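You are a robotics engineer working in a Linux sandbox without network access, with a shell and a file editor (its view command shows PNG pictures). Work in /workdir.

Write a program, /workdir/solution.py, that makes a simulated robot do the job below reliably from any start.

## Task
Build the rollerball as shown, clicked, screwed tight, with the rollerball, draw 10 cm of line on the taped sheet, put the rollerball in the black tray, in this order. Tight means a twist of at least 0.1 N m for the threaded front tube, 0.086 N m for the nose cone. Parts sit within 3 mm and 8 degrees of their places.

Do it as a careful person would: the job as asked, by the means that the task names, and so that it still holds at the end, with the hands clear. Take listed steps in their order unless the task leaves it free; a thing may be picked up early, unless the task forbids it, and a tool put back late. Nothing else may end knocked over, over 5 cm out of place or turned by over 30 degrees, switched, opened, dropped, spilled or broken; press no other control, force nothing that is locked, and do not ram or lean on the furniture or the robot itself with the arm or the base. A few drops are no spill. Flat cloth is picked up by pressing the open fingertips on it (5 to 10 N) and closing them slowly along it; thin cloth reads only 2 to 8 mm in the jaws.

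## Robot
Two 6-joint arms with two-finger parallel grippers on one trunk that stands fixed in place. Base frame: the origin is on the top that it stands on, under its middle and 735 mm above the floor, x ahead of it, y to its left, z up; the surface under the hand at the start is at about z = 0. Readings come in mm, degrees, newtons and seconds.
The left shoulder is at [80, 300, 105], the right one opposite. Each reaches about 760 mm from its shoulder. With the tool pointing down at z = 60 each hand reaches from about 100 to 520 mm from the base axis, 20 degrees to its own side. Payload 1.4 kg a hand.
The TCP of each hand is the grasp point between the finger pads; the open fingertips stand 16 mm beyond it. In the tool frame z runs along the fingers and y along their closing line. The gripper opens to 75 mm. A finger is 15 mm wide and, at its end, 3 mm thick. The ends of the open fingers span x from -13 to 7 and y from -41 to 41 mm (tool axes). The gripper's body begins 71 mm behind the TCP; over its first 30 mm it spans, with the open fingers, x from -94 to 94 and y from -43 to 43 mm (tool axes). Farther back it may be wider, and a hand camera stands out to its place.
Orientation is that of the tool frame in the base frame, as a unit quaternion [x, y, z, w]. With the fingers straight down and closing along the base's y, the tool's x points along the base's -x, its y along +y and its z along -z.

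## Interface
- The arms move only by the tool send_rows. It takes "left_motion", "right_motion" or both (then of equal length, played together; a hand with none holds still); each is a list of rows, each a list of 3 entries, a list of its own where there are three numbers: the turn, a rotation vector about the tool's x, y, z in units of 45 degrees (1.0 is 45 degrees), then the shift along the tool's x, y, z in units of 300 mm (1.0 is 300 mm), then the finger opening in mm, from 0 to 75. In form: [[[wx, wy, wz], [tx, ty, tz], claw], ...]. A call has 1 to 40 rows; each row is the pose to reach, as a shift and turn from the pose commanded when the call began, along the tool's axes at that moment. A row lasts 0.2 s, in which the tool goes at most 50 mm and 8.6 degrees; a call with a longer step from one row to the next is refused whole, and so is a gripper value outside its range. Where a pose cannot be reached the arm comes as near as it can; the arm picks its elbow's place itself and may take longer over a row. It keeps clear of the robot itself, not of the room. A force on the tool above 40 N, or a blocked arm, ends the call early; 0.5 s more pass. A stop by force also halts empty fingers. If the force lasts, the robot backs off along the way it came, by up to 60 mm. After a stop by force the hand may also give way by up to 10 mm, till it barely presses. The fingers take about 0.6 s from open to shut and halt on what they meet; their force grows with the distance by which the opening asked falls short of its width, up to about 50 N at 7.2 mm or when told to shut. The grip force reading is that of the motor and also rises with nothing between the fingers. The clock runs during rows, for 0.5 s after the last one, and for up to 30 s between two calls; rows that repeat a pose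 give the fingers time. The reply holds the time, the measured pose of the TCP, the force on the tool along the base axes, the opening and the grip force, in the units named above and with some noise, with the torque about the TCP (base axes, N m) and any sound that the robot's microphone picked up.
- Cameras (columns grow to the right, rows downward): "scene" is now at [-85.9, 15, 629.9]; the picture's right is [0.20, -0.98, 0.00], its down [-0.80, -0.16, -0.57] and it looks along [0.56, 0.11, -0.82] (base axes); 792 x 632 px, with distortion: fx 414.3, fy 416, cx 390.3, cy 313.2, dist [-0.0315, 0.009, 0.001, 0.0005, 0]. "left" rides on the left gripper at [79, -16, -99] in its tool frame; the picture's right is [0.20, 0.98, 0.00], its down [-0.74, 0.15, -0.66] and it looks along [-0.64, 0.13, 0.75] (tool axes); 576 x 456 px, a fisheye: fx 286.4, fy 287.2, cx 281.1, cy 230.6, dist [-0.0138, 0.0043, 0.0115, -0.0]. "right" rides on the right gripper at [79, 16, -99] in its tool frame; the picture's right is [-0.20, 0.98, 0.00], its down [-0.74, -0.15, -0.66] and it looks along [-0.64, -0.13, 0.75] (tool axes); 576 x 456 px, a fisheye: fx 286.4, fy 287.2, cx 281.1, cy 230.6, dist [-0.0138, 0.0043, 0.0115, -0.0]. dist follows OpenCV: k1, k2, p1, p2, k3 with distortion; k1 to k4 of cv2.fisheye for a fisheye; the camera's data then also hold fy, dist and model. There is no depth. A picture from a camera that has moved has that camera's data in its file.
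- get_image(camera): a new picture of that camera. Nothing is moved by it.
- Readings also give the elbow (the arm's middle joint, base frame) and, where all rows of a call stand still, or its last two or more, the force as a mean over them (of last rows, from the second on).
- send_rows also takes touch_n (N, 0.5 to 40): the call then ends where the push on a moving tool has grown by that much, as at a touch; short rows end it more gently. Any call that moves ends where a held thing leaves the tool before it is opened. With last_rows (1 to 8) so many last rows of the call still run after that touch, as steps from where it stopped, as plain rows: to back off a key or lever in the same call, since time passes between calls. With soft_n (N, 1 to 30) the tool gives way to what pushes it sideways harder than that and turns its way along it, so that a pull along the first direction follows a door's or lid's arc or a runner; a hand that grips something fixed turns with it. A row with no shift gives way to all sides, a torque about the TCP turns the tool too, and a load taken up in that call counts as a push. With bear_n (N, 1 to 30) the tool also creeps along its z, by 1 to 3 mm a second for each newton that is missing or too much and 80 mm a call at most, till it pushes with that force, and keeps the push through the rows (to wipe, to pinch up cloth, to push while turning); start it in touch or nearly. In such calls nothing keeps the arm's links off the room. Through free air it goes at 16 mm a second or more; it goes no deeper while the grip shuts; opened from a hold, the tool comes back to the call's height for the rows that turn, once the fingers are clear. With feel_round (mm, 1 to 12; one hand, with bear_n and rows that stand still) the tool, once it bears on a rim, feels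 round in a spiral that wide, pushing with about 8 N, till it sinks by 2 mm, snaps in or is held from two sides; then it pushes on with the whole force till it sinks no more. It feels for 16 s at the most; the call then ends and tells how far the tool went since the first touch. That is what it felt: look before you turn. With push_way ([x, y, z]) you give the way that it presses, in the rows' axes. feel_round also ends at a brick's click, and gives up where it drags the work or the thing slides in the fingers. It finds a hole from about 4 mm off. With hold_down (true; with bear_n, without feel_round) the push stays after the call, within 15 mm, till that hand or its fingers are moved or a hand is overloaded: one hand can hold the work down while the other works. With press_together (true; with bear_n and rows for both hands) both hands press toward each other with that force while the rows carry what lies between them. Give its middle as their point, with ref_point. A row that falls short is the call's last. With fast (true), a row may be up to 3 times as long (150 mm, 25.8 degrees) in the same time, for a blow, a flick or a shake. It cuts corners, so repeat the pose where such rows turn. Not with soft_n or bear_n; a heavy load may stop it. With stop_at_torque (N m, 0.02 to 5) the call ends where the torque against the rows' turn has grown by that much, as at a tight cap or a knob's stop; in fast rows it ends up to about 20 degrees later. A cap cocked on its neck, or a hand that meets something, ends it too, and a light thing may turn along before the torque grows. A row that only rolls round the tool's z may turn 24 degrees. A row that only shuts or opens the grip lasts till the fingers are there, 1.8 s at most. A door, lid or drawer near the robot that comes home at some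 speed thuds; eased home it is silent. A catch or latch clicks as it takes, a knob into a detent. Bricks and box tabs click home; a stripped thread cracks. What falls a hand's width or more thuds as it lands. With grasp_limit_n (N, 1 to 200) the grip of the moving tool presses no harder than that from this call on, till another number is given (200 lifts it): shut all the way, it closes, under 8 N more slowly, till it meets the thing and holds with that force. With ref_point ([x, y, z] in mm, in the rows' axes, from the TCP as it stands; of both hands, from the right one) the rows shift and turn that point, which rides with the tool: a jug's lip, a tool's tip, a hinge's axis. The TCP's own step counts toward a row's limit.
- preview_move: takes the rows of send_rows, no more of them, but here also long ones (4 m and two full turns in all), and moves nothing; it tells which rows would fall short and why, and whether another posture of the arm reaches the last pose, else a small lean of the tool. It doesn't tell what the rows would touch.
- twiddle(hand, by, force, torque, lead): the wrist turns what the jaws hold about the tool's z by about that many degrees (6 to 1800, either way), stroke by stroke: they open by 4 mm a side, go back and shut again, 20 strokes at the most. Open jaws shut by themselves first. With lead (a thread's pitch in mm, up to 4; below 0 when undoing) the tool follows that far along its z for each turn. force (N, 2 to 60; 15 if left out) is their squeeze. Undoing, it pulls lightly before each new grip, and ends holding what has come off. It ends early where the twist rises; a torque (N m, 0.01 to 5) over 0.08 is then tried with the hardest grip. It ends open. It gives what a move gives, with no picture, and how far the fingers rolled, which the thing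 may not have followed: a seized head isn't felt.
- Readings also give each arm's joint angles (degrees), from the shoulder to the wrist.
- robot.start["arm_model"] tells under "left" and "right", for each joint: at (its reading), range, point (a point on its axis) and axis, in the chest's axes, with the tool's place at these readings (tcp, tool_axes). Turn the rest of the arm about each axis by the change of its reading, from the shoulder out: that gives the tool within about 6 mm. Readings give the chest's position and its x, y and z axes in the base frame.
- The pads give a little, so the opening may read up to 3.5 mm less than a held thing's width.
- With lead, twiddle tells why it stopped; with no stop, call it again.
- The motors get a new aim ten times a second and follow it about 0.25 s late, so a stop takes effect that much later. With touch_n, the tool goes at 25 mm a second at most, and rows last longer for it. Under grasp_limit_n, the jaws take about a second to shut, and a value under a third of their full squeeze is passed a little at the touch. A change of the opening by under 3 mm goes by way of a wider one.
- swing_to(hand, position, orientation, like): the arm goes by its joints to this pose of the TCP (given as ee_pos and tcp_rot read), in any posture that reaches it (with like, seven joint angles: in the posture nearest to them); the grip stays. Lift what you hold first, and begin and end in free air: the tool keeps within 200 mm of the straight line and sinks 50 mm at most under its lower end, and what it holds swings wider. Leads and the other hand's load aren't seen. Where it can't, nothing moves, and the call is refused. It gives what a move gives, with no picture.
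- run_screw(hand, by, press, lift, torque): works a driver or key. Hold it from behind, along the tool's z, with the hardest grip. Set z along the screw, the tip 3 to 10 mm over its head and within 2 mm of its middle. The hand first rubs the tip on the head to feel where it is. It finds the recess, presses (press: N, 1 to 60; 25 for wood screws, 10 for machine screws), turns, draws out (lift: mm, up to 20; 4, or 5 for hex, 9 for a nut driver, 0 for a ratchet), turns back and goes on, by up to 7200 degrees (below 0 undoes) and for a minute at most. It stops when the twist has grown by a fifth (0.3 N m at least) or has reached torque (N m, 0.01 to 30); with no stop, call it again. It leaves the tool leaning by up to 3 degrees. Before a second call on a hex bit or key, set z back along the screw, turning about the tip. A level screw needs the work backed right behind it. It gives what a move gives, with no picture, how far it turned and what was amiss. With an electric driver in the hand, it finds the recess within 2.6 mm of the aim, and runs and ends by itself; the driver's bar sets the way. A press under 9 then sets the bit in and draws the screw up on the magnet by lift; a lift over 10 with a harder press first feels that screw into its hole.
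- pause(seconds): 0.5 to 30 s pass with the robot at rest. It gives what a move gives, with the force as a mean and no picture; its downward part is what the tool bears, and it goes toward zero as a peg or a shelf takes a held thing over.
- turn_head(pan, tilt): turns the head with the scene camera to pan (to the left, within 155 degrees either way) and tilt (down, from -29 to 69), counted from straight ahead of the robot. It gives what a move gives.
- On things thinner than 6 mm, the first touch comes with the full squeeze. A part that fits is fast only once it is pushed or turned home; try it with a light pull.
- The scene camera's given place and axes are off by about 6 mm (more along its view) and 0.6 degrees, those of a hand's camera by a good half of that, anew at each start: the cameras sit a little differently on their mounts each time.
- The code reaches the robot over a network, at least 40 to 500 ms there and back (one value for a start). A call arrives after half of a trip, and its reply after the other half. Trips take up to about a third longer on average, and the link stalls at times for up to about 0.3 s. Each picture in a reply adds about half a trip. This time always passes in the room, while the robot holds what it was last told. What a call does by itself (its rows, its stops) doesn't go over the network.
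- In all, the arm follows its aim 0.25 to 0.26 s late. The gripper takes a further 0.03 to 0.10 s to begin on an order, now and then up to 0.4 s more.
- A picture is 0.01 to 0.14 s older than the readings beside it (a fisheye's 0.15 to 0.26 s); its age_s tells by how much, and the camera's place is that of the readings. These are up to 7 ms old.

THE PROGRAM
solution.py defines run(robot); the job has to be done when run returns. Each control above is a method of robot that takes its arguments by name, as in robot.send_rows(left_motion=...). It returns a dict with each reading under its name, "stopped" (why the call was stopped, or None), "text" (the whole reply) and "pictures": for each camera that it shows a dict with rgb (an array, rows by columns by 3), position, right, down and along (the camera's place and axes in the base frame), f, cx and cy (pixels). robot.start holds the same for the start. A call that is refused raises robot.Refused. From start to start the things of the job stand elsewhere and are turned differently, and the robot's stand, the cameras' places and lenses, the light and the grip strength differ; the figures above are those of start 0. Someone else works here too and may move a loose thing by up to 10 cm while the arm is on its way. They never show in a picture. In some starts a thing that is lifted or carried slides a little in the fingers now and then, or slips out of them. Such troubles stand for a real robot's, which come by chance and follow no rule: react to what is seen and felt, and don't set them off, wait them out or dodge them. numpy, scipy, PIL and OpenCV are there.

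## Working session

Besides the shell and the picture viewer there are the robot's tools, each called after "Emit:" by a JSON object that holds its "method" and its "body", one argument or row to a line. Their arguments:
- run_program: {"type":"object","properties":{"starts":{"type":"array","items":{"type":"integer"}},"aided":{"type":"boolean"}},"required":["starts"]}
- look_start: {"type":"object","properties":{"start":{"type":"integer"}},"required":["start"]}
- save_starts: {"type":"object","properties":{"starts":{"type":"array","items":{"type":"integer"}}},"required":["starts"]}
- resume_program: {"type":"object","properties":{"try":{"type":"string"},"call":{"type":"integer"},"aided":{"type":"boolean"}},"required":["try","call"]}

Start 0 reads:
time: 0.0
left_ee_pos: [399.1, 297.9, 120.7]
left_tcp_rot: [-0.001, 1.0, -0.002, 0.002]
left_contact_force: [-1.0, -0.1, -1.0]
left_moment: [0.0, 0.03, 0.02]
left_finger_gap: 75.0
left_gripper_force: 0.0
left_joint angles: [0.2, 24.7, 0.0, 75.3, 79.7, 89.8, 0.3]
left_elbow: [189.8, 299.1, 345.2]
right_ee_pos: [399.3, -297.7, 130.6]
right_tcp_rot: [0.001, 1.0, 0.002, 0.003]
right_contact_force: [-1.3, 0.6, 0.5]
right_moment: [-0.03, 0.0, 0.02]
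right_finger_gap: 75.0
right_gripper_force: 0.1
right_joint angles: [0.2, 24.9, 0.0, 72.7, 82.0, 89.8, 0.3]
right_elbow: [191.1, -299.2, 344.2]
chest position: [0.1, 0.2, 104.9]
chest axes: [[1.0, 0.0, 0.0], [0.0, 1.0, 0.0], [0.0, 0.0, 1.0]]
head pan, tilt: [11.4, 54.9]
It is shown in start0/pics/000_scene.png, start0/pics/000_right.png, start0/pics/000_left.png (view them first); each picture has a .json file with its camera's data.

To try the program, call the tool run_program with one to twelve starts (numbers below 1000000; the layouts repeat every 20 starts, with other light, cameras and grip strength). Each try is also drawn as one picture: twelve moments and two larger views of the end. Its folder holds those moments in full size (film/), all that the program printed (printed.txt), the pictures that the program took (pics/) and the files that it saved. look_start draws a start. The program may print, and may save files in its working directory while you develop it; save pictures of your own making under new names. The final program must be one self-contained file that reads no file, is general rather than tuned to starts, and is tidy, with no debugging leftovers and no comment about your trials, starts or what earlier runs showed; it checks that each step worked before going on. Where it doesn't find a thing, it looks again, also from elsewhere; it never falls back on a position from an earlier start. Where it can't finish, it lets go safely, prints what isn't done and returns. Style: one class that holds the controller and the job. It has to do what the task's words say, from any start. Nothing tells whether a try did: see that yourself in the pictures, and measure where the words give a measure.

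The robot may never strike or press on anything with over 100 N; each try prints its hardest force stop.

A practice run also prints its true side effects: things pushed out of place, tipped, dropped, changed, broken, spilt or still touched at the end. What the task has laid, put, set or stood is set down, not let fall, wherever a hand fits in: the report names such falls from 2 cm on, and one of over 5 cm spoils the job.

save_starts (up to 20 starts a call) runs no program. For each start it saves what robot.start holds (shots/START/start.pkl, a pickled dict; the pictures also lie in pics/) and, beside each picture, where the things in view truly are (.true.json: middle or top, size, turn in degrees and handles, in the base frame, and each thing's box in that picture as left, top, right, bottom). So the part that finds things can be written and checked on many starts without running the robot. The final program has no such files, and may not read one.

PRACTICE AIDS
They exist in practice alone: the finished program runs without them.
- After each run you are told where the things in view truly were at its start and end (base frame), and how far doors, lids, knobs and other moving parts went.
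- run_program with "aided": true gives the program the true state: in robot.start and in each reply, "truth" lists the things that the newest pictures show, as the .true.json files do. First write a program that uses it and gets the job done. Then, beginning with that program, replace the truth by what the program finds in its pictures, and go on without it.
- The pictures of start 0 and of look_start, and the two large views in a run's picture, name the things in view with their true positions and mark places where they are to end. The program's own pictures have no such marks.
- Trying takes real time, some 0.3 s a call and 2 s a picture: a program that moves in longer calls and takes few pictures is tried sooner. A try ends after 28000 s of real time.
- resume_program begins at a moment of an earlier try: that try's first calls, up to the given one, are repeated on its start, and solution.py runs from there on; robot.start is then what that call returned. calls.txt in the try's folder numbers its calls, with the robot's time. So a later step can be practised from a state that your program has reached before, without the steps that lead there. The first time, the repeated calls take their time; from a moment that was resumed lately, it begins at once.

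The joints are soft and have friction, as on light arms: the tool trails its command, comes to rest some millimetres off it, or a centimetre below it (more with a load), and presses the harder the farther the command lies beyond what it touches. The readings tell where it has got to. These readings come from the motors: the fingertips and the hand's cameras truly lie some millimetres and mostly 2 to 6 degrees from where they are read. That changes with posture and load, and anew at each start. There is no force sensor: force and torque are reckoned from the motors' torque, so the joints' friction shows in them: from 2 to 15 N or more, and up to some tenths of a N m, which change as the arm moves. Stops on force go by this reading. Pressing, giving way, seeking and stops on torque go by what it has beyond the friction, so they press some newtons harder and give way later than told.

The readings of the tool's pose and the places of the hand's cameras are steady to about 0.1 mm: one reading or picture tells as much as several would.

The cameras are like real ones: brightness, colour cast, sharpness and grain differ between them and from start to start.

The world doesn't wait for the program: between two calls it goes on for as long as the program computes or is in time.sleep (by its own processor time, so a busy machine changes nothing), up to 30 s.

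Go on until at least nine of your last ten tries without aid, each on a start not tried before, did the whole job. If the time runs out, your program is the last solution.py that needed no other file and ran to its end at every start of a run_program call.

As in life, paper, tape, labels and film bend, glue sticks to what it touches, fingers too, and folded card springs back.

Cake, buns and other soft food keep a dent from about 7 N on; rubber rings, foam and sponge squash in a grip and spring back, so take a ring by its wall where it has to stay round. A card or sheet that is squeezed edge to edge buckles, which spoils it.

```bash
cd /workdir; ls -laR . | head -50; cat start0/pics/*.json; nproc; free -g; python3 -c "import cv2, scipy, numpy, sys; print(cv2.__version__, scipy.__version__, numpy.__version__, sys.version)"
```

```text
.:
total 16
drwxr-xr-x  4 agent agent 4096 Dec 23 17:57 .
drwxr-xr-x 22 root  root  4096 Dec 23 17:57 ..
drwxr-xr-x  2 agent agent 4096 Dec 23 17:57 pics
drwxr-xr-x  3 agent agent 4096 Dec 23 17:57 start0

./pics:
total 8
drwxr-xr-x 2 agent agent 4096 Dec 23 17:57 .
drwxr-xr-x 4 agent agent 4096 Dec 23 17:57 ..

./start0:
total 12
drwxr-xr-x 3 agent agent 4096 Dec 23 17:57 .
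drwxr-xr-x 4 agent agent 4096 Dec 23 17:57 ..
drwxr-xr-x 2 agent agent 4096 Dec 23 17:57 pics

./start0/pics:
total 1464
drwxr-xr-x 2 agent agent   4096 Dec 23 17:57 .
drwxr-xr-x 3 agent agent   4096 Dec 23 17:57 ..
-rw-r--r-- 1 agent agent    269 Jan  1  1970 000_left.json
-rw-r--r-- 1 agent agent 380267 Jan  1  1970 000_left.png
-rw-r--r-- 1 agent agent    271 Jan  1  1970 000_right.json
-rw-r--r-- 1 agent agent 350839 Jan  1  1970 000_right.png
-rw-r--r-- 1 agent agent    268 Jan  1  1970 000_scene.json
-rw-r--r-- 1 agent agent 743738 Jan  1  1970 000_scene.png
{"position": [318.8, 281.8, 220.4], "right": [-0.2045, 0.9789, -0.004], "down": [0.7357, 0.1564, 0.6589], "along": [0.6457, 0.1319, -0.7522], "f": 286.4, "cx": 281.1, "cy": 230.6, "fy": 287.2, "dist": [-0.0138, 0.0043, 0.0115, -0.0], "model": "fisheye", "age_s": 0.192}{"position": [319.9, -280.9, 229.9], "right": [0.2041, 0.9789, 0.0049], "down": [0.7351, -0.1566, 0.6597], "along": [0.6465, -0.1311, -0.7515], "f": 286.4, "cx": 281.1, "cy": 230.6, "fy": 287.2, "dist": [-0.0138, 0.0043, 0.0115, -0.0], "model": "fisheye", "age_s": 0.157}{"position": [-85.9, 15.0, 629.9], "right": [0.198, -0.9802, 0.0], "down": [-0.8023, -0.162, -0.5746], "along": [0.5632, 0.1137, -0.8185], "f": 414.3, "cx": 390.3, "cy": 313.2, "fy": 416.0, "dist": [-0.0315, 0.009, 0.001, 0.0005, 0], "model": "radial", "age_s": 0.025}2
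               total        used        free      shared  buff/cache   available
Mem:               3           0           3           0           0           3
Swap:              0           0           0
4.12.0 1.16.1 2.3.5 3.13.15 (main, Aug  5 2026, 12:25:43) [GCC 15.3.0]
```

View /workdir/start0/pics/000_scene.png

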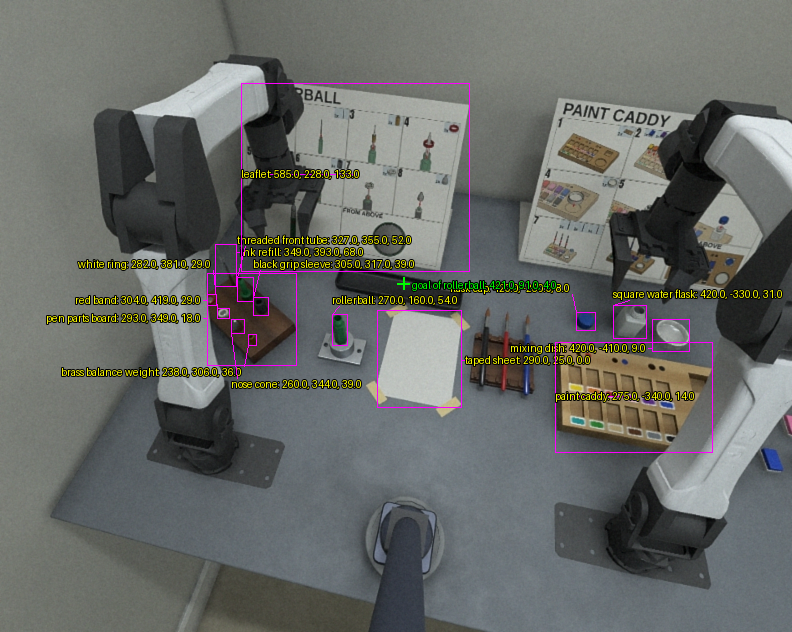

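View /workdir/start0/pics/000_right.png

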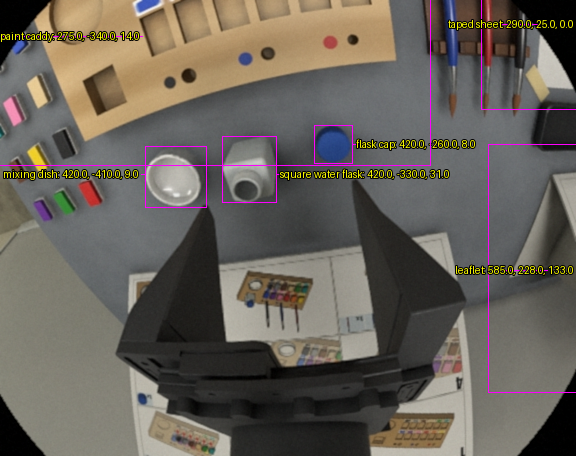

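View /workdir/start0/pics/000_left.png

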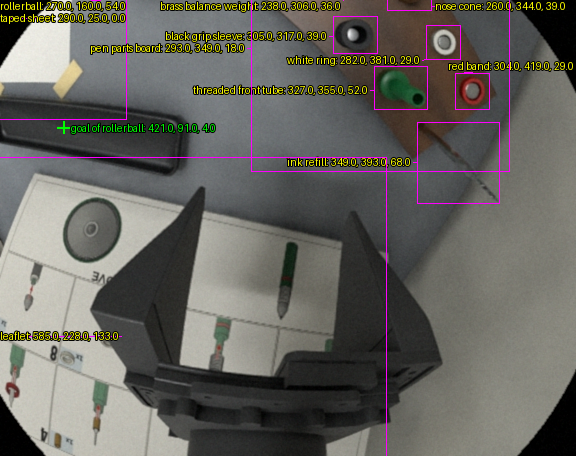

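Emit:
{"method": "save_starts", "body": {
  "starts": [0,1,2,3,4,5,6,7,8,9,10,11,12,13,14,15,16,17,18,19]
}}

```text
shots/0: start.pkl, pics/000_scene.true.json, pics/000_right.true.json, pics/000_left.true.json
shots/1: start.pkl, pics/000_scene.true.json, pics/000_right.true.json, pics/000_left.true.json
shots/2: start.pkl, pics/000_scene.true.json, pics/000_right.true.json, pics/000_left.true.json
shots/3: start.pkl, pics/000_scene.true.json, pics/000_right.true.json, pics/000_left.true.json
shots/4: start.pkl, pics/000_scene.true.json, pics/000_right.true.json, pics/000_left.true.json
shots/5: start.pkl, pics/000_scene.true.json, pics/000_right.true.json, pics/000_left.true.json
shots/6: start.pkl, pics/000_scene.true.json, pics/000_right.true.json, pics/000_left.true.json
shots/7: start.pkl, pics/000_scene.true.json, pics/000_right.true.json, pics/000_left.true.json
shots/8: start.pkl, pics/000_scene.true.json, pics/000_right.true.json, pics/000_left.true.json
shots/9: start.pkl, pics/000_scene.true.json, pics/000_right.true.json, pics/000_left.true.json
shots/10: start.pkl, pics/000_scene.true.json, pics/000_right.true.json, pics/000_left.true.json
shots/11: start.pkl, pics/000_scene.true.json, pics/000_right.true.json, pics/000_left.true.json
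shots/12: start.pkl, pics/000_scene.true.json, pics/000_right.true.json, pics/000_left.true.json
shots/13: start.pkl, pics/000_scene.true.json, pics/000_right.true.json, pics/000_left.true.json
shots/14: start.pkl, pics/000_scene.true.json, pics/000_right.true.json, pics/000_left.true.json
shots/15: start.pkl, pics/000_scene.true.json, pics/000_right.true.json, pics/000_left.true.json
shots/16: start.pkl, pics/000_scene.true.json, pics/000_right.true.json, pics/000_left.true.json
shots/17: start.pkl, pics/000_scene.true.json, pics/000_right.true.json, pics/000_left.true.json
shots/18: start.pkl, pics/000_scene.true.json, pics/000_right.true.json, pics/000_left.true.json
shots/19: start.pkl, pics/000_scene.true.json, pics/000_right.true.json, pics/000_left.true.json
```

```bash
cd /workdir; ls -R shots | head -40; ls pics | head; cat shots/0/pics/*scene*.true.json 2>/dev/null || cat shots/0/*true.json
```

```text
shots:
0
1
10
11
12
13
14
15
16
17
18
19
2
3
4
5
6
7
8
9

shots/0:
pics
start.pkl

shots/0/pics:
000_left.json
000_left.png
000_left.true.json
000_right.json
000_right.png
000_right.true.json
000_scene.json
000_scene.png
000_scene.true.json

shots/1:
pics
start.pkl
{"time_s": 0.0, "things": [{"name": "brass balance weight", "centre": [238.0, 306.0, 36.0], "size": [10.0, 10.0, 20.0], "yaw": -120.0, "tilt": 0, "foot_top_z": [26.0, 46.0], "box": [248, 334, 256, 345]}, {"name": "red band", "centre": [304.0, 419.0, 29.0], "size": [21.0, 21.0, 6.0], "yaw": -120.0, "tilt": 0, "foot_top_z": [26.0, 32.0], "box": [207, 294, 216, 305]}, {"name": "black grip sleeve", "centre": [305.0, 317.0, 39.0], "size": [20.0, 20.0, 26.0], "yaw": -120.0, "tilt": 0, "foot_top_z": [26.0, 52.0], "box": [253, 297, 268, 315]}, {"name": "white ring", "centre": [282.0, 381.0, 29.0], "size": [18.0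, 18.0, 5.0], "yaw": -120.0, "tilt": 0, "foot_top_z": [26.0, 31.0], "box": [217, 308, 229, 318]}, {"name": "ink refill", "centre": [349.0, 393.0, 68.0], "size": [6.0, 6.0, 125.0], "yaw": -120.0, "tilt": 0, "foot_top_z": [5.0, 130.0], "box": [215, 244, 236, 286]}, {"name": "threaded front tube", "centre": [327.0, 355.0, 52.0], "size": [21.0, 21.0, 51.0], "yaw": -120.0, "tilt": 0, "foot_top_z": [26.0, 77.0], "box": [237, 277, 253, 301]}, {"name": "nose cone", "centre": [260.0, 344.0, 39.0], "size": [18.0, 18.0, 25.0], "yaw": -120.0, "tilt": 0, "foot_top_z": [26.0, 51.0], "box": [231, 319, 244, 333]}, {"name": "rollerball", "centre": [270.0, 160.0, 54.0], "size": [18.0, 21.0, 91.0], "yaw": -90.0, "tilt": 0, "foot_top_z": [8.0, 99.0], "box": [332, 314, 347, 345]}, {"name": "taped sheet", "centre": [290.0, 25.0, 0.0], "corners": [[202.0, 87.0, 0.0], [202.0, -37.0, 0.0], [378.0, -37.0, 0.0], [378.0, 87.0, 0.0]], "top_z": 0.0, "own_corners": [[202.0, 87.0, 0.0], [202.0, -37.0, 0.0], [378.0, -37.0, 0.0], [378.0, 87.0, 0.0]], "lies_open": 1.0, "box": [377, 310, 461, 407]}, {"name": "tray", "top": [421.0, 91.0, 4.0], "size": [239.0, 49.0], "yaw": -92.0}, {"name": "square water flask", "centre": [420.0, -330.0, 31.0], "size": [34.0, 34.0, 62.0], "yaw": -90.0, "tilt": 0, "foot_top_z": [0.0, 62.0], "box": [613, 305, 646, 338]}, {"name": "flask cap", "centre": [420.0, -260.0, 8.0], "size": [29.0, 29.0, 15.0], "yaw": -90.0, "tilt": 0, "foot_top_z": [0.0, 15.0], "box": [576, 312, 595, 330]}, {"name": "pen parts board", "centre": [293.0, 349.0, 18.0], "size": [170.0, 95.0, 36.0], "yaw": -120.0, "tilt": 0, "foot_top_z": [0.0, 36.0], "box": [207, 273, 296, 365]}, {"name": "mixing dish", "centre": [420.0, -410.0, 9.0], "size": [56.0, 56.0, 18.0], "yaw": -90.0, "tilt": 0, "foot_top_z": [0.0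, 18.0], "box": [652, 319, 689, 351]}, {"name": "paint caddy", "centre": [275.0, -340.0, 14.0], "size": [270.0, 150.0, 28.0], "yaw": -90.0, "tilt": 0, "foot_top_z": [0.0, 28.0], "box": [555, 342, 712, 452]}, {"name": "leaflet", "centre": [585.0, 228.0, 133.0], "size": [420.0, 193.0, 265.0], "yaw": -91.0, "tilt": 0, "foot_top_z": [0.0, 265.0], "box": [241, 83, 469, 271]}]}
```

```bash
cd /workdir; python3 -c "
import json,pickle,numpy as np
for s in range(20):
    d={}
    for c in ['scene','left','right']:
        for t in json.load(open(f'shots/{s}/pics/000_{c}.true.json'))['things']:
            d[t['name']]=t
    print(s, ' | '.join(f\"{n[:10]} {d[n].get('centre',d[n].get('top'))} {d[n].get('yaw')}\" for n in ['rollerball','pen parts board','taped sheet','tray','leaflet'] if n in d))
    print('    ', sorted(set(d)))
st=pickle.load(open('shots/0/start.pkl','rb'))
for k,v in st.items():
    if k!='pictures': print(k, repr(v)[:3000])
print({k:{a:(b if a!='rgb' else b.shape) for a,b in v.items()} for k,v in st['pictures'].items()})
"
```

```text
0 rollerball [270.0, 160.0, 54.0] -90.0 | pen parts  [293.0, 349.0, 18.0] -120.0 | taped shee [290.0, 25.0, 0.0] None | tray [421.0, 91.0, 4.0] -92.0 | leaflet [585.0, 228.0, 133.0] -91.0
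     ['black grip sleeve', 'brass balance weight', 'flask cap', 'ink refill', 'leaflet', 'mixing dish', 'nose cone', 'paint caddy', 'pen parts board', 'red band', 'rollerball', 'square water flask', 'taped sheet', 'threaded front tube', 'tray', 'white ring']
1 rollerball [270.0, 160.0, 54.0] -90.0 | pen parts  [387.0, 375.0, 18.0] -89.0 | taped shee [290.0, 25.0, 0.0] None | tray [430.0, 85.0, 4.0] -82.0
     ['black grip sleeve', 'brass balance weight', 'flask cap', 'ink refill', 'medium blue brush', 'mixing dish', 'nose cone', 'paint caddy', 'pen parts board', 'red band', 'rollerball', 'square water flask', 'taped sheet', 'threaded front tube', 'tray', 'white ring']
2 rollerball [270.0, 160.0, 54.0] -90.0 | pen parts  [266.0, 358.0, 18.0] -97.0 | taped shee [290.0, 25.0, 0.0] None | tray [435.0, 188.0, 4.0] -79.0
     ['black grip sleeve', 'black tray', 'brass balance weight', 'flask cap', 'ink refill', 'mixing dish', 'nose cone', 'paint caddy', 'pen parts board', 'red band', 'rollerball', 'square water flask', 'taped sheet', 'threaded front tube', 'tray', 'white ring']
3 rollerball [270.0, 160.0, 54.0] -90.0 | pen parts  [294.0, 334.0, 18.0] -119.0 | taped shee [290.0, 25.0, 0.0] None | tray [453.0, 102.0, 4.0] -89.0
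     ['black grip sleeve', 'brass balance weight', 'flask cap', 'ink refill', 'medium blue brush', 'mixing dish', 'nose cone', 'paint caddy', 'pen parts board', 'red band', 'rollerball', 'square water flask', 'taped sheet', 'threaded front tube', 'tray', 'white ring']
4 rollerball [270.0, 210.0, 54.0] -90.0 | pen parts  [253.0, 420.0, 18.0] -55.0 | taped shee [290.0, 75.0, 0.0] None | tray [441.0, 240.0, 4.0] -104.0
     ['black grip sleeve', 'black tray', 'brass balance weight', 'flask cap', 'ink refill', 'mixing dish', 'nose cone', 'paint caddy', 'pen parts board', 'red band', 'rollerball', 'square water flask', 'taped sheet', 'threaded front tube', 'tray', 'white ring']
5 rollerball [270.0, 160.0, 54.0] -90.0 | pen parts  [260.0, 336.0, 18.0] -82.0 | taped shee [290.0, 25.0, 0.0] None | tray [381.0, 246.0, 4.0] 94.0
     ['black grip sleeve', 'black tray', 'brass balance weight', 'flask cap', 'ink refill', 'mixing dish', 'nose cone', 'paint caddy', 'pen parts board', 'red band', 'rollerball', 'square water flask', 'taped sheet', 'threaded front tube', 'tray', 'white ring']
6 rollerball [270.0, 110.0, 54.0] -90.0 | pen parts  [311.0, 307.0, 18.0] -119.0 | taped shee [290.0, -25.0, 0.0] None | tray [470.0, -32.0, 4.0] -92.0
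     ['black grip sleeve', 'brass balance weight', 'flask cap', 'ink refill', 'medium blue brush', 'nose cone', 'paint caddy', 'pen parts board', 'red band', 'rollerball', 'square water flask', 'taped sheet', 'thin red brush', 'threaded front tube', 'tray', 'white ring']
7 rollerball [220.0, 110.0, 54.0] -90.0 | pen parts  [348.0, 327.0, 18.0] -102.0 | taped shee [240.0, -25.0, 0.0] None | tray [413.0, -5.0, 4.0] -96.0 | leaflet [574.0, 198.0, 133.0] -90.0
     ['black grip sleeve', 'brass balance weight', 'flask cap', 'ink refill', 'leaflet', 'medium blue brush', 'mixing dish', 'nose cone', 'pen parts board', 'red band', 'rollerball', 'square water flask', 'taped sheet', 'threaded front tube', 'tray', 'white ring']
8 rollerball [220.0, 110.0, 54.0] -90.0 | pen parts  [352.0, 315.0, 18.0] -97.0 | taped shee [240.0, -25.0, 0.0] None | tray [399.0, 48.0, 4.0] -85.0 | leaflet [594.0, -395.0, 133.0] -90.0
     ['black grip sleeve', 'brass balance weight', 'flask cap', 'ink refill', 'leaflet', 'medium blue brush', 'mixing dish', 'nose cone', 'pen parts board', 'red band', 'rollerball', 'square water flask', 'taped sheet', 'threaded front tube', 'tray', 'white ring']
9 rollerball [270.0, 160.0, 54.0] -90.0 | pen parts  [243.0, 341.0, 18.0] -53.0 | taped shee [290.0, 25.0, 0.0] None | tray [427.0, 71.0, 4.0] -84.0
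     ['black grip sleeve', 'brass balance weight', 'flask cap', 'ink refill', 'medium blue brush', 'mixing dish', 'nose cone', 'paint caddy', 'pen parts board', 'rollerball', 'square water flask', 'taped sheet', 'thin red brush', 'threaded front tube', 'tray', 'white ring']
10 rollerball [270.0, 210.0, 54.0] -90.0 | pen parts  [300.0, 391.0, 18.0] -126.0 | taped shee [290.0, 75.0, 0.0] None | tray [479.0, 116.0, 4.0] -97.0
     ['black grip sleeve', 'black tray', 'brass balance weight', 'flask cap', 'ink refill', 'mixing dish', 'nose cone', 'paint caddy', 'pen parts board', 'red band', 'rollerball', 'square water flask', 'taped sheet', 'threaded front tube', 'tray', 'white ring']
11 rollerball [270.0, 160.0, 54.0] -90.0 | pen parts  [237.0, 350.0, 18.0] -50.0 | taped shee [290.0, 25.0, 0.0] None | tray [447.0, 148.0, 4.0] -90.0
     ['black grip sleeve', 'black tray', 'brass balance weight', 'flask cap', 'ink refill', 'medium blue brush', 'mixing dish', 'nose cone', 'paint caddy', 'pen parts board', 'rollerball', 'square water flask', 'taped sheet', 'threaded front tube', 'tray', 'white ring']
12 rollerball [220.0, 110.0, 54.0] -90.0 | pen parts  [285.0, 323.0, 18.0] -72.0 | taped shee [240.0, -25.0, 0.0] None | tray [422.0, 8.0, 4.0] -90.0 | leaflet [594.0, -395.0, 133.0] -90.0
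     ['black grip sleeve', 'brass balance weight', 'flask cap', 'ink refill', 'leaflet', 'medium blue brush', 'mixing dish', 'nose cone', 'pen parts board', 'red band', 'rollerball', 'square water flask', 'taped sheet', 'threaded front tube', 'tray', 'white ring']
13 rollerball [220.0, 110.0, 54.0] -90.0 | pen parts  [355.0, 324.0, 18.0] -78.0 | taped shee [240.0, -25.0, 0.0] None | tray [372.0, 58.0, 4.0] -91.0 | leaflet [557.0, 186.0, 133.0] -85.0
     ['black grip sleeve', 'brass balance weight', 'flask cap', 'ink refill', 'leaflet', 'medium blue brush', 'mixing dish', 'nose cone', 'pen parts board', 'red band', 'rollerball', 'square water flask', 'taped sheet', 'threaded front tube', 'tray', 'white ring']
14 rollerball [270.0, 160.0, 54.0] -90.0 | pen parts  [278.0, 348.0, 18.0] -77.0 | taped shee [290.0, 25.0, 0.0] None | tray [452.0, 132.0, 4.0] -88.0
     ['black grip sleeve', 'brass balance weight', 'flask cap', 'ink refill', 'medium blue brush', 'mixing dish', 'nose cone', 'paint caddy', 'pen parts board', 'red band', 'rollerball', 'square water flask', 'taped sheet', 'threaded front tube', 'tray', 'white ring']
15 rollerball [270.0, 160.0, 54.0] -90.0 | pen parts  [386.0, 367.0, 18.0] -116.0 | taped shee [290.0, 25.0, 0.0] None | tray [441.0, 127.0, 4.0] -83.0
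     ['black grip sleeve', 'brass balance weight', 'flask cap', 'ink refill', 'medium blue brush', 'mixing dish', 'nose cone', 'paint caddy', 'pen parts board', 'red band', 'rollerball', 'square water flask', 'taped sheet', 'threaded front tube', 'tray', 'white ring']
16 rollerball [270.0, 110.0, 54.0] -90.0 | pen parts  [315.0, 265.0, 18.0] -66.0 | taped shee [290.0, -25.0, 0.0] None | tray [450.0, 8.0, 4.0] -88.0
     ['black grip sleeve', 'brass balance weight', 'flask cap', 'ink refill', 'medium blue brush', 'nose cone', 'paint caddy', 'pen parts board', 'red band', 'rollerball', 'square water flask', 'taped sheet', 'thin red brush', 'threaded front tube', 'tray', 'white ring']
17 rollerball [270.0, 160.0, 54.0] -90.0 | pen parts  [320.0, 330.0, 18.0] -88.0 | taped shee [290.0, 25.0, 0.0] None | tray [425.0, 72.0, 4.0] -83.0
     ['black grip sleeve', 'brass balance weight', 'flask cap', 'ink refill', 'medium blue brush', 'mixing dish', 'nose cone', 'paint caddy', 'pen parts board', 'red band', 'rollerball', 'square water flask', 'taped sheet', 'threaded front tube', 'tray', 'white ring']
18 rollerball [270.0, 210.0, 54.0] -90.0 | pen parts  [317.0, 399.0, 18.0] -56.0 | taped shee [290.0, 75.0, 0.0] None | tray [456.0, 161.0, 4.0] -79.0
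     ['black grip sleeve', 'black tray', 'brass balance weight', 'flask cap', 'ink refill', 'mixing dish', 'nose cone', 'paint caddy', 'pen parts board', 'red band', 'rollerball', 'square water flask', 'taped sheet', 'threaded front tube', 'tray', 'white ring']
19 rollerball [270.0, 360.0, 54.0] -90.0 | pen parts  [235.0, 484.0, 18.0] -124.0 | taped shee [290.0, 225.0, 0.0] None | tray [458.0, 268.0, 4.0] -88.0 | leaflet [644.0, -145.0, 133.0] -90.0
     ['black grip sleeve', 'brass balance weight', 'flask cap', 'ink refill', 'leaflet', 'mixing dish', 'nose cone', 'paint caddy', 'pen parts board', 'red band', 'rollerball', 'square water flask', 'taped sheet', 'threaded front tube', 'tray', 'white ring']
stopped None
text 'time: 0.0\nleft_ee_pos: [399.1, 297.9, 120.7]\nleft_tcp_rot: [-0.001, 1.0, -0.002, 0.002]\nleft_contact_force: [-1.0, -0.1, -1.0]\nleft_moment: [0.0, 0.03, 0.02]\nleft_finger_gap: 75.0\nleft_gripper_force: 0.0\nleft_joint angles: [0.2, 24.7, 0.0, 75.3, 79.7, 89.8, 0.3]\nleft_elbow: [189.8, 299.1, 345.2]\nright_ee_pos: [399.3, -297.7, 130.6]\nright_tcp_rot: [0.001, 1.0, 0.002, 0.003]\nright_contact_force: [-1.3, 0.6, 0.5]\nright_moment: [-0.03, 0.0, 0.02]\nright_finger_gap: 75.0\nright_gripper_force: 0.1\nright_joint angles: [0.2, 24.9, 0.0, 72.7, 82.0, 89.8, 0.3]\nright_elbow: [191.1, -299.2, 344.2]\nchest position: [0.1, 0.2, 104.9]\nchest axes: [[1.0, 0.0, 0.0], [0.0, 1.0, 0.0], [0.0, 0.0, 1.0]]\nhead pan, tilt: [11.4, 54.9]'
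time 0.0
left_ee_pos [399.1, 297.9, 120.7]
left_tcp_rot [-0.001, 1.0, -0.002, 0.002]
left_contact_force [-1.0, -0.1, -1.0]
left_moment [0.0, 0.03, 0.02]
left_finger_gap 75.0
left_gripper_force 0.0
left_joint angles [0.2, 24.7, 0.0, 75.3, 79.7, 89.8, 0.3]
left_elbow [189.8, 299.1, 345.2]
right_ee_pos [399.3, -297.7, 130.6]
right_tcp_rot [0.001, 1.0, 0.002, 0.003]
right_contact_force [-1.3, 0.6, 0.5]
right_moment [-0.03, 0.0, 0.02]
right_finger_gap 75.0
right_gripper_force 0.1
right_joint angles [0.2, 24.9, 0.0, 72.7, 82.0, 89.8, 0.3]
right_elbow [191.1, -299.2, 344.2]
chest position [0.1, 0.2, 104.9]
chest axes [[1.0, 0.0, 0.0], [0.0, 1.0, 0.0], [0.0, 0.0, 1.0]]
head pan, tilt [11.4, 54.9]
arm_model {'left': {'at': [0.23, 24.72, 0.0, 75.32, 79.74, 89.79, 0.33], 'range': [[-148.0, 173.0], [-88.0, 118.0], [0.0, 0.0], [2.0, 175.0], [-88.0, 88.0], [2.0, 178.0], [-118.0, 118.0]], 'point': [[60.0, 300.0, -40.9], [80.0, 299.9, 0.0], [80.0, 299.9, 0.0], [190.4, 299.5, 239.8], [442.1, 298.4, 256.2], [481.9, 298.3, 182.4], [442.5, 298.3, 146.9]], 'axis': [[0.0, 0.0, -1.0], [0.004, 1.0, 0.0], [0.0, 0.0, 0.0], [0.004, 1.0, 0.0], [0.004, 1.0, 0.0], [1.0, -0.004, 0.0039], [-0.0039, 0.0036, 1.0]], 'slides': [False, False, False, False, False, False, False], 'tcp': [399.0, 297.8, 15.7], 'tool_axes': [[-1.0, -0.0017, -0.0039], [-0.0017, 1.0, -0.0036], [0.0039, -0.0036, -1.0]]}, 'right': {'at': [0.23, 24.94, 0.0, 72.75, 82.03, 89.81, 0.32], 'range': [[-148.0, 173.0], [-88.0, 118.0], [0.0, 0.0], [2.0, 175.0], [-88.0, 88.0], [2.0, 178.0], [-118.0, 118.0]], 'point': [[60.0, -300.0, -40.9], [80.0, -299.9, 0.0], [80.0, -299.9, 0.0], [191.3, -299.4, 239.4], [442.1, -298.4, 266.1], [482.0, -298.3, 192.3], [442.7, -298.3, 156.8]], 'axis': [[0.0, 0.0, 1.0], [-0.004, 1.0, 0.0], [0.0, 0.0, 0.0], [-0.004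, 1.0, 0.0], [-0.004, 1.0, 0.0], [-1.0, -0.004, -0.0049], [0.0049, 0.0034, -1.0]], 'slides': [False, False, False, False, False, False, False], 'tcp': [399.3, -297.8, 25.6], 'tool_axes': [[-1.0, 0.0015, -0.0049], [0.0015, 1.0, 0.0034], [0.0049, 0.0034, -1.0]]}}
{'scene': {'position': array([-85.9,  15. , 629.9]), 'right': array([ 0.198 , -0.9802,  0.    ]), 'down': array([-0.8023, -0.162 , -0.5746]), 'along': array([ 0.5632,  0.1137, -0.8185]), 'f': 414.3, 'cx': 390.3, 'cy': 313.2, 'fy': 416.0, 'dist': array([-0.0315,  0.009 ,  0.001 ,  0.0005,  0.    ]), 'model': 'radial', 'age_s': 0.025, 'rgb': (632, 792, 3)}, 'right': {'position': array([ 319.9, -280.9,  229.9]), 'right': array([0.2041, 0.9789, 0.0049]), 'down': array([ 0.7351, -0.1566,  0.6597]), 'along': array([ 0.6465, -0.1311, -0.7515]), 'f': 286.4, 'cx': 281.1, 'cy': 230.6, 'fy': 287.2, 'dist': array([-0.0138,  0.0043,  0.0115, -0.    ]), 'model': 'fisheye', 'age_s': 0.157, 'rgb': (456, 576, 3)}, 'left': {'position': array([318.8, 281.8, 220.4]), 'right': array([-0.2045,  0.9789, -0.004 ]), 'down': array([0.7357, 0.1564, 0.6589]), 'along': array([ 0.6457,  0.1319, -0.7522]), 'f': 286.4, 'cx': 281.1, 'cy': 230.6, 'fy': 287.2, 'dist': array([-0.0138,  0.0043,  0.0115, -0.    ]), 'model': 'fisheye', 'age_s': 0.192, 'rgb': (456, 576, 3)}}
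```

```bash
cd /workdir; mkdir -p v; python3 -c "
import cv2,numpy as np
ims=[cv2.resize(cv2.imread(f'shots/{s}/pics/000_scene.png'),(495,395),interpolation=cv2.INTER_AREA) for s in range(20)]
for k,im in enumerate(ims): cv2.putText(im,str(k),(5,25),0,0.9,(0,255,255),2)
cv2.imwrite('v/a.png',np.vstack([np.hstack(ims[i*4:i*4+4]) for i in range(3)]))
cv2.imwrite('v/b.png',np.vstack([np.hstack(ims[i*4:i*4+4]) for i in range(3,5)]))
"
```

```text
(no output)
```

View /workdir/v/a.png

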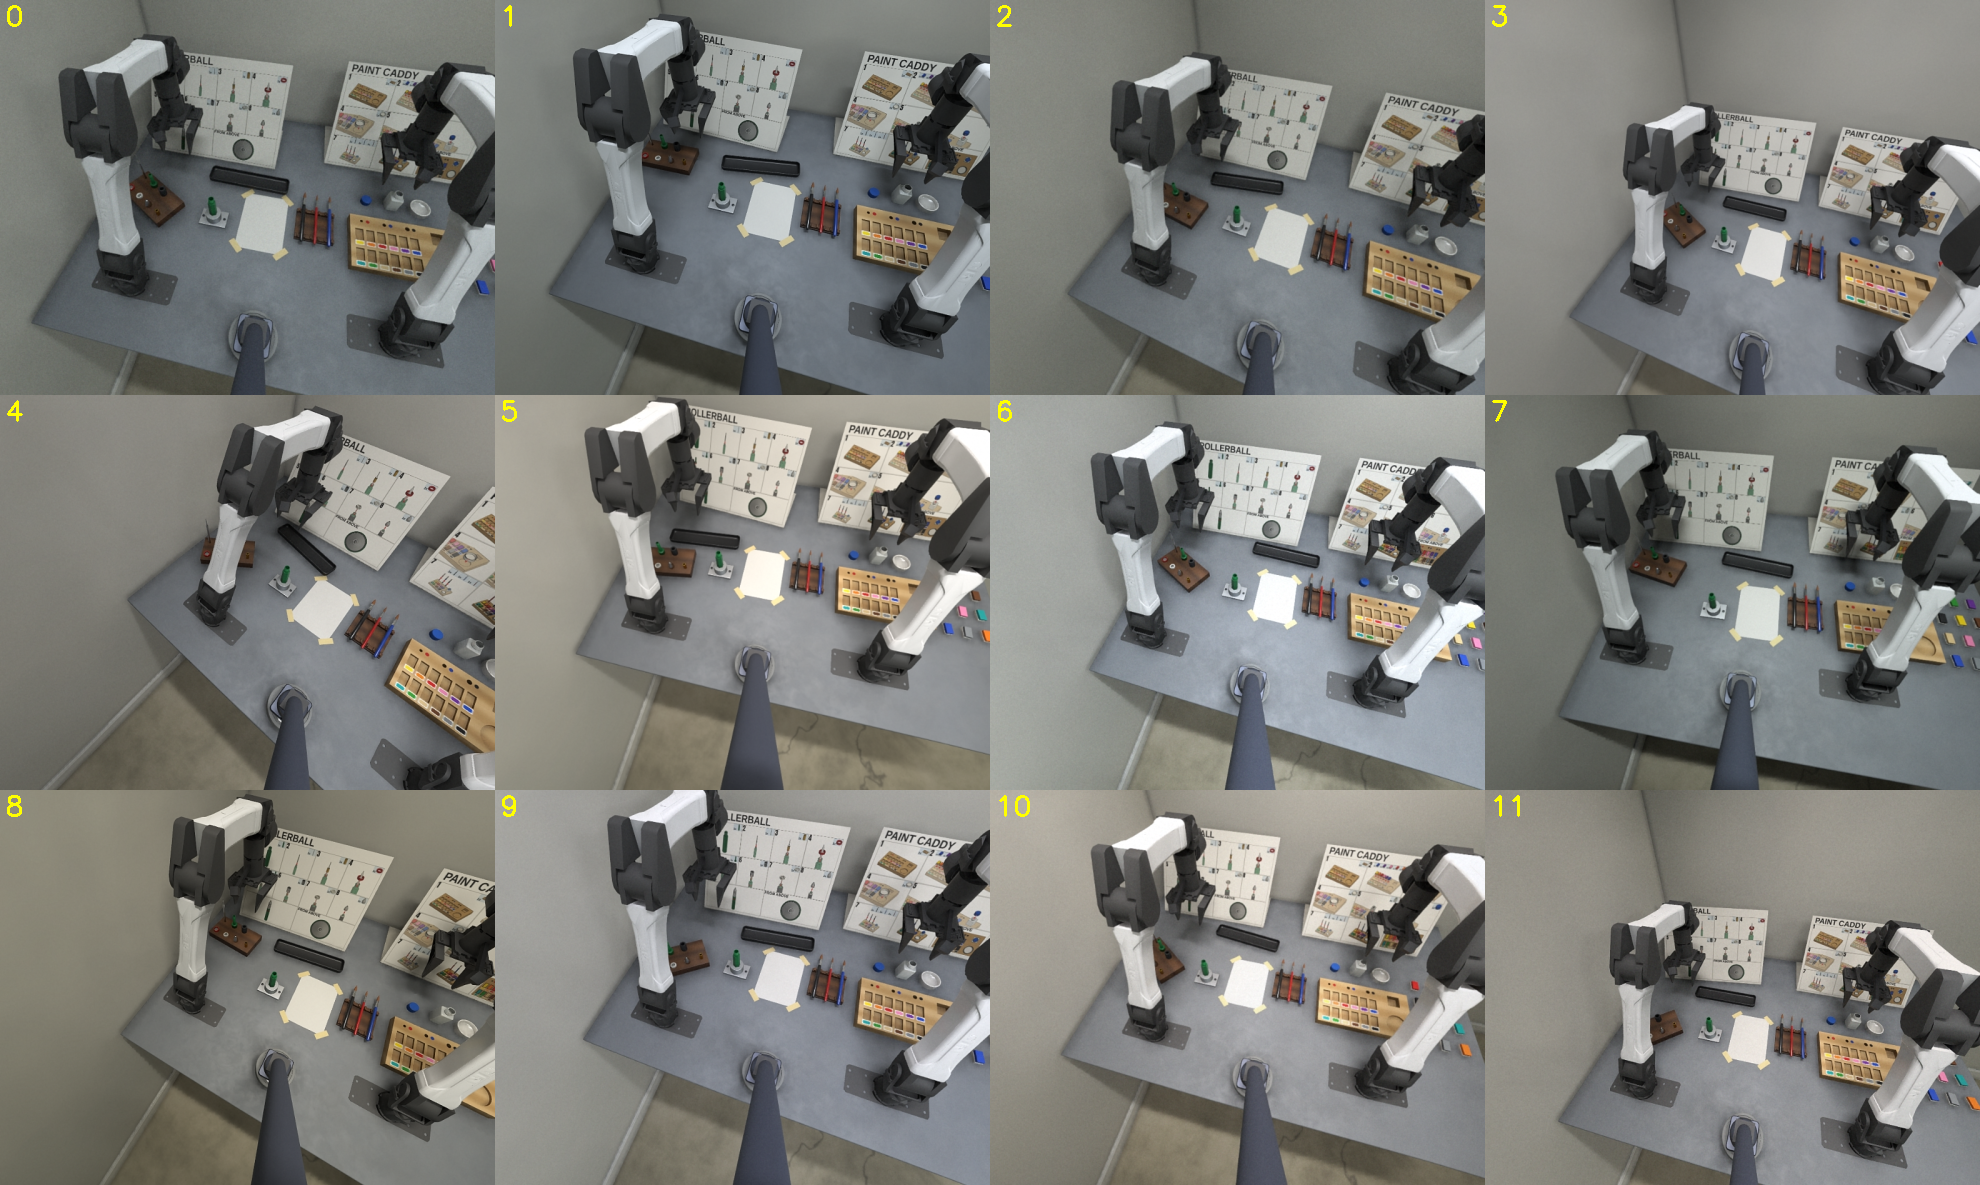

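View /workdir/v/b.png

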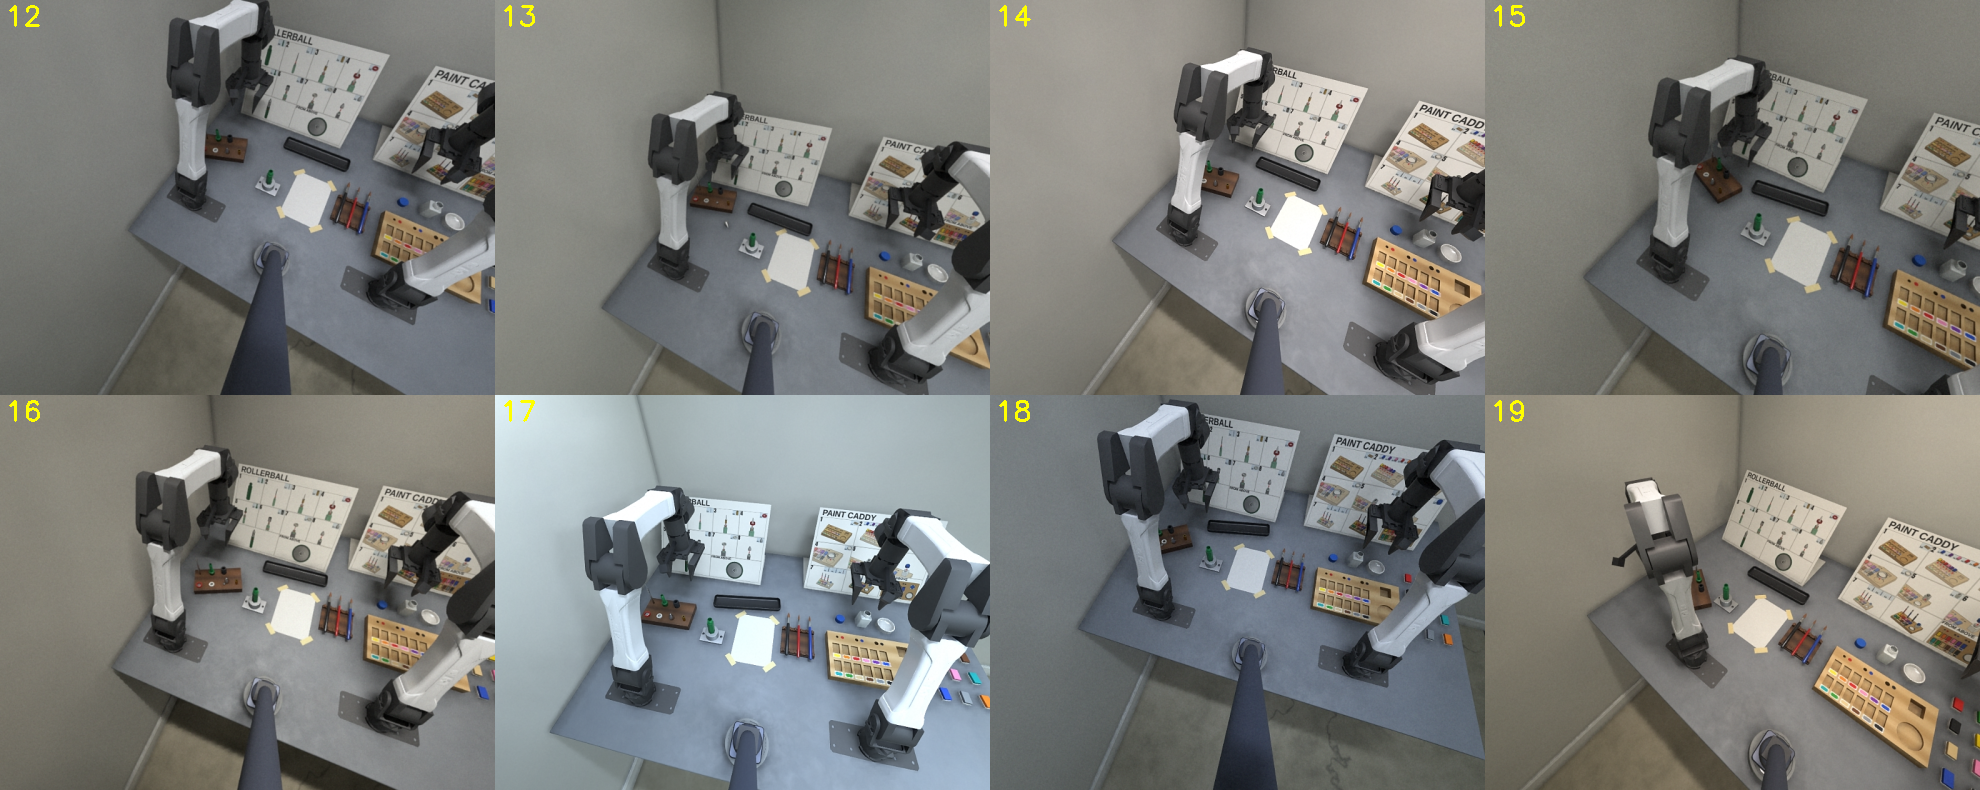

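```bash
cd /workdir; python3 -c "
import json,pickle,numpy as np
for s in range(20):
    d={}
    for c in ['scene','left','right']:
        for t in json.load(open(f'shots/{s}/pics/000_{c}.true.json'))['things']:
            d[t['name']]=t
    b=d['pen parts board']; a=np.radians(b['yaw']); R=np.array([[np.cos(a),np.sin(a)],[-np.sin(a),np.cos(a)]])
    st=pickle.load(open(f'shots/{s}/start.pkl','rb'))
    print(s, ' '.join(f\"{n[:5]}{np.round(R@(np.array(d[n]['centre'][:2])-b['centre'][:2])).astype(int).tolist()}\" for n in ['ink refill','threaded front tube','black grip sleeve','red band','white ring','nose cone','brass balance weight'] if n in d), st['left_ee_pos'], st['pictures']['scene']['position'], st['pictures']['scene']['f'], st['pictures']['left']['f'],st['pictures']['left']['rgb'].shape, st['head pan, tilt'])
    if s in (2,): print(d['black tray'],d['tray'])
"
```

```text
0 ink r[-66, 26] threa[-22, 26] black[22, 26] red b[-66, -25] white[-22, -26] nose [21, -26] brass[65, -26] [399.1, 297.9, 120.7] [-85.9  15.  629.9] 414.3 286.4 (456, 576, 3) [11.4, 54.9]
1 ink r[-67, 26] threa[-23, 25] black[21, 26] red b[-66, -26] white[-22, -27] nose [22, -26] brass[66, -27] [397.4, 297.8, 131.6] [-88.7  18.5 627.8] 405.8 286.4 (456, 576, 3) [14.6, 56.5]
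2 ink r[-66, 26] threa[-21, 27] black[22, 26] red b[-66, -25] white[-22, -26] nose [22, -25] brass[66, -26] [396.8, 298.0, 132.6] [-87.1  29.2 633.6] 391.6 286.4 (456, 576, 3) [21.9, 52.2]
{'name': 'black tray', 'centre': [435.0, 188.0, 8.0], 'size': [245.0, 55.0, 16.0], 'yaw': -79.0, 'tilt': 0, 'foot_top_z': [0.0, 16.0], 'box': [554, 98, 608, 174]} {'name': 'tray', 'top': [435.0, 188.0, 4.0], 'size': [239.0, 49.0], 'yaw': -79.0}
3 ink r[-66, 26] threa[-23, 26] black[22, 26] red b[-66, -25] white[-22, -26] nose [22, -25] brass[66, -26] [399.5, 298.1, 117.7] [-80.7  26.5 640.9] 338.9 286.4 (456, 576, 3) [18.5, 47.1]
4 ink r[-67, 26] threa[-22, 25] black[22, 26] red b[-67, -25] white[-23, -26] nose [21, -26] brass[66, -26] [398.5, 298.0, 131.4] [-106.9   46.1  624.3] 379.0 286.4 (456, 576, 3) [41.0, 59.4]
5 ink r[-66, 26] threa[-22, 26] black[22, 26] red b[-66, -26] white[-22, -26] nose [23, -26] brass[66, -26] [399.7, 297.7, 115.5] [-95.   14.5 620.6] 359.9 286.4 (456, 576, 3) [12.6, 62.4]
6 ink r[-65, 27] threa[-21, 26] black[22, 26] red b[-66, -25] white[-22, -26] nose [23, -26] brass[66, -26] [398.3, 297.8, 132.1] [-92.   18.1 624.2] 346.4 286.4 (456, 576, 3) [14.9, 59.4]
7 ink r[-66, 27] threa[-22, 26] black[22, 26] red b[-66, -25] white[-22, -26] nose [22, -26] brass[66, -26] [398.9, 298.2, 126.1] [-87.4  11.2 622.3] 372.0 286.4 (456, 576, 3) [8.7, 58.4]
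8 ink r[-66, 26] threa[-22, 25] black[22, 26] red b[-66, -26] white[-22, -26] nose [22, -26] brass[66, -26] [398.7, 297.9, 129.0] [-101.3   31.6  620.7] 339.7 286.4 (456, 576, 3) [28.4, 62.3]
9 ink r[-67, 26] threa[-22, 27] black[22, 26] white[-22, -26] nose [22, -26] brass[66, -26] [397.6, 297.8, 135.5] [-95.8  22.3 621.9] 372.4 286.4 (456, 576, 3) [19.1, 61.3]
10 ink r[-67, 27] threa[-22, 26] black[22, 26] red b[-67, -25] white[-23, -25] nose [22, -26] brass[66, -26] [398.0, 298.1, 133.8] [-91.4  16.9 624.5] 341.5 286.4 (456, 576, 3) [13.9, 59.1]
11 ink r[-65, 26] threa[-21, 26] black[22, 26] white[-22, -26] nose [22, -26] brass[65, -26] [399.9, 297.7, 110.4] [-77.8  18.1 641.7] 331.7 286.4 (456, 576, 3) [12.4, 46.5]
12 ink r[-66, 26] threa[-22, 26] black[21, 26] red b[-66, -26] white[-22, -26] nose [22, -26] brass[65, -25] [398.0, 298.0, 129.4] [-104.5   28.9  617.2] 321.9 286.4 (456, 576, 3) [27.5, 65.5]
13 ink r[-66, 25] threa[-22, 25] black[22, 26] red b[-66, -27] white[-22, -27] nose [77, -103] brass[66, -26] [396.4, 298.0, 132.0] [-85.8  31.4 636.4] 326.7 286.4 (456, 576, 3) [23.0, 50.2]
14 ink r[-66, 25] threa[-22, 26] black[22, 26] red b[-67, -27] white[-23, -27] nose [22, -27] brass[66, -26] [399.5, 297.9, 118.7] [-96.5  38.5 628.5] 343.5 286.4 (456, 576, 3) [31.2, 56.1]
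15 ink r[-66, 26] threa[-23, 26] black[22, 25] red b[-66, -26] white[-23, -27] nose [22, -26] brass[66, -27] [397.6, 298.0, 132.4] [-90.5  40.5 636.1] 407.7 286.4 (456, 576, 3) [30.2, 50.4]
16 ink r[-65, 26] threa[-21, 26] black[22, 25] red b[-66, -25] white[-22, -26] nose [33, -18] brass[66, -27] [397.9, 298.2, 132.7] [-90.   25.3 628.7] 336.0 286.4 (456, 576, 3) [19.9, 55.8]
17 ink r[-66, 26] threa[-22, 27] black[22, 26] red b[-66, -26] white[-22, -25] nose [22, -26] brass[66, -26] [398.1, 297.7, 132.3] [-78.9  16.2 639.5] 346.5 286.4 (456, 576, 3) [11.3, 48.0]
18 ink r[-66, 26] threa[-22, 27] black[22, 26] red b[-66, -26] white[-11, -15] nose [22, -26] brass[66, -26] [396.3, 298.1, 131.9] [-98.7  18.2 618.4] 328.3 286.4 (456, 576, 3) [16.5, 64.4]
19 ink r[-66, 27] threa[-22, 26] black[21, 25] red b[-67, -26] white[-22, -26] nose [21, -27] brass[66, -26] [144.7, 557.7, 131.8] [-97.5  52.2 637.6] 358.9 286.4 (456, 576, 3) [39.9, 49.3]
```

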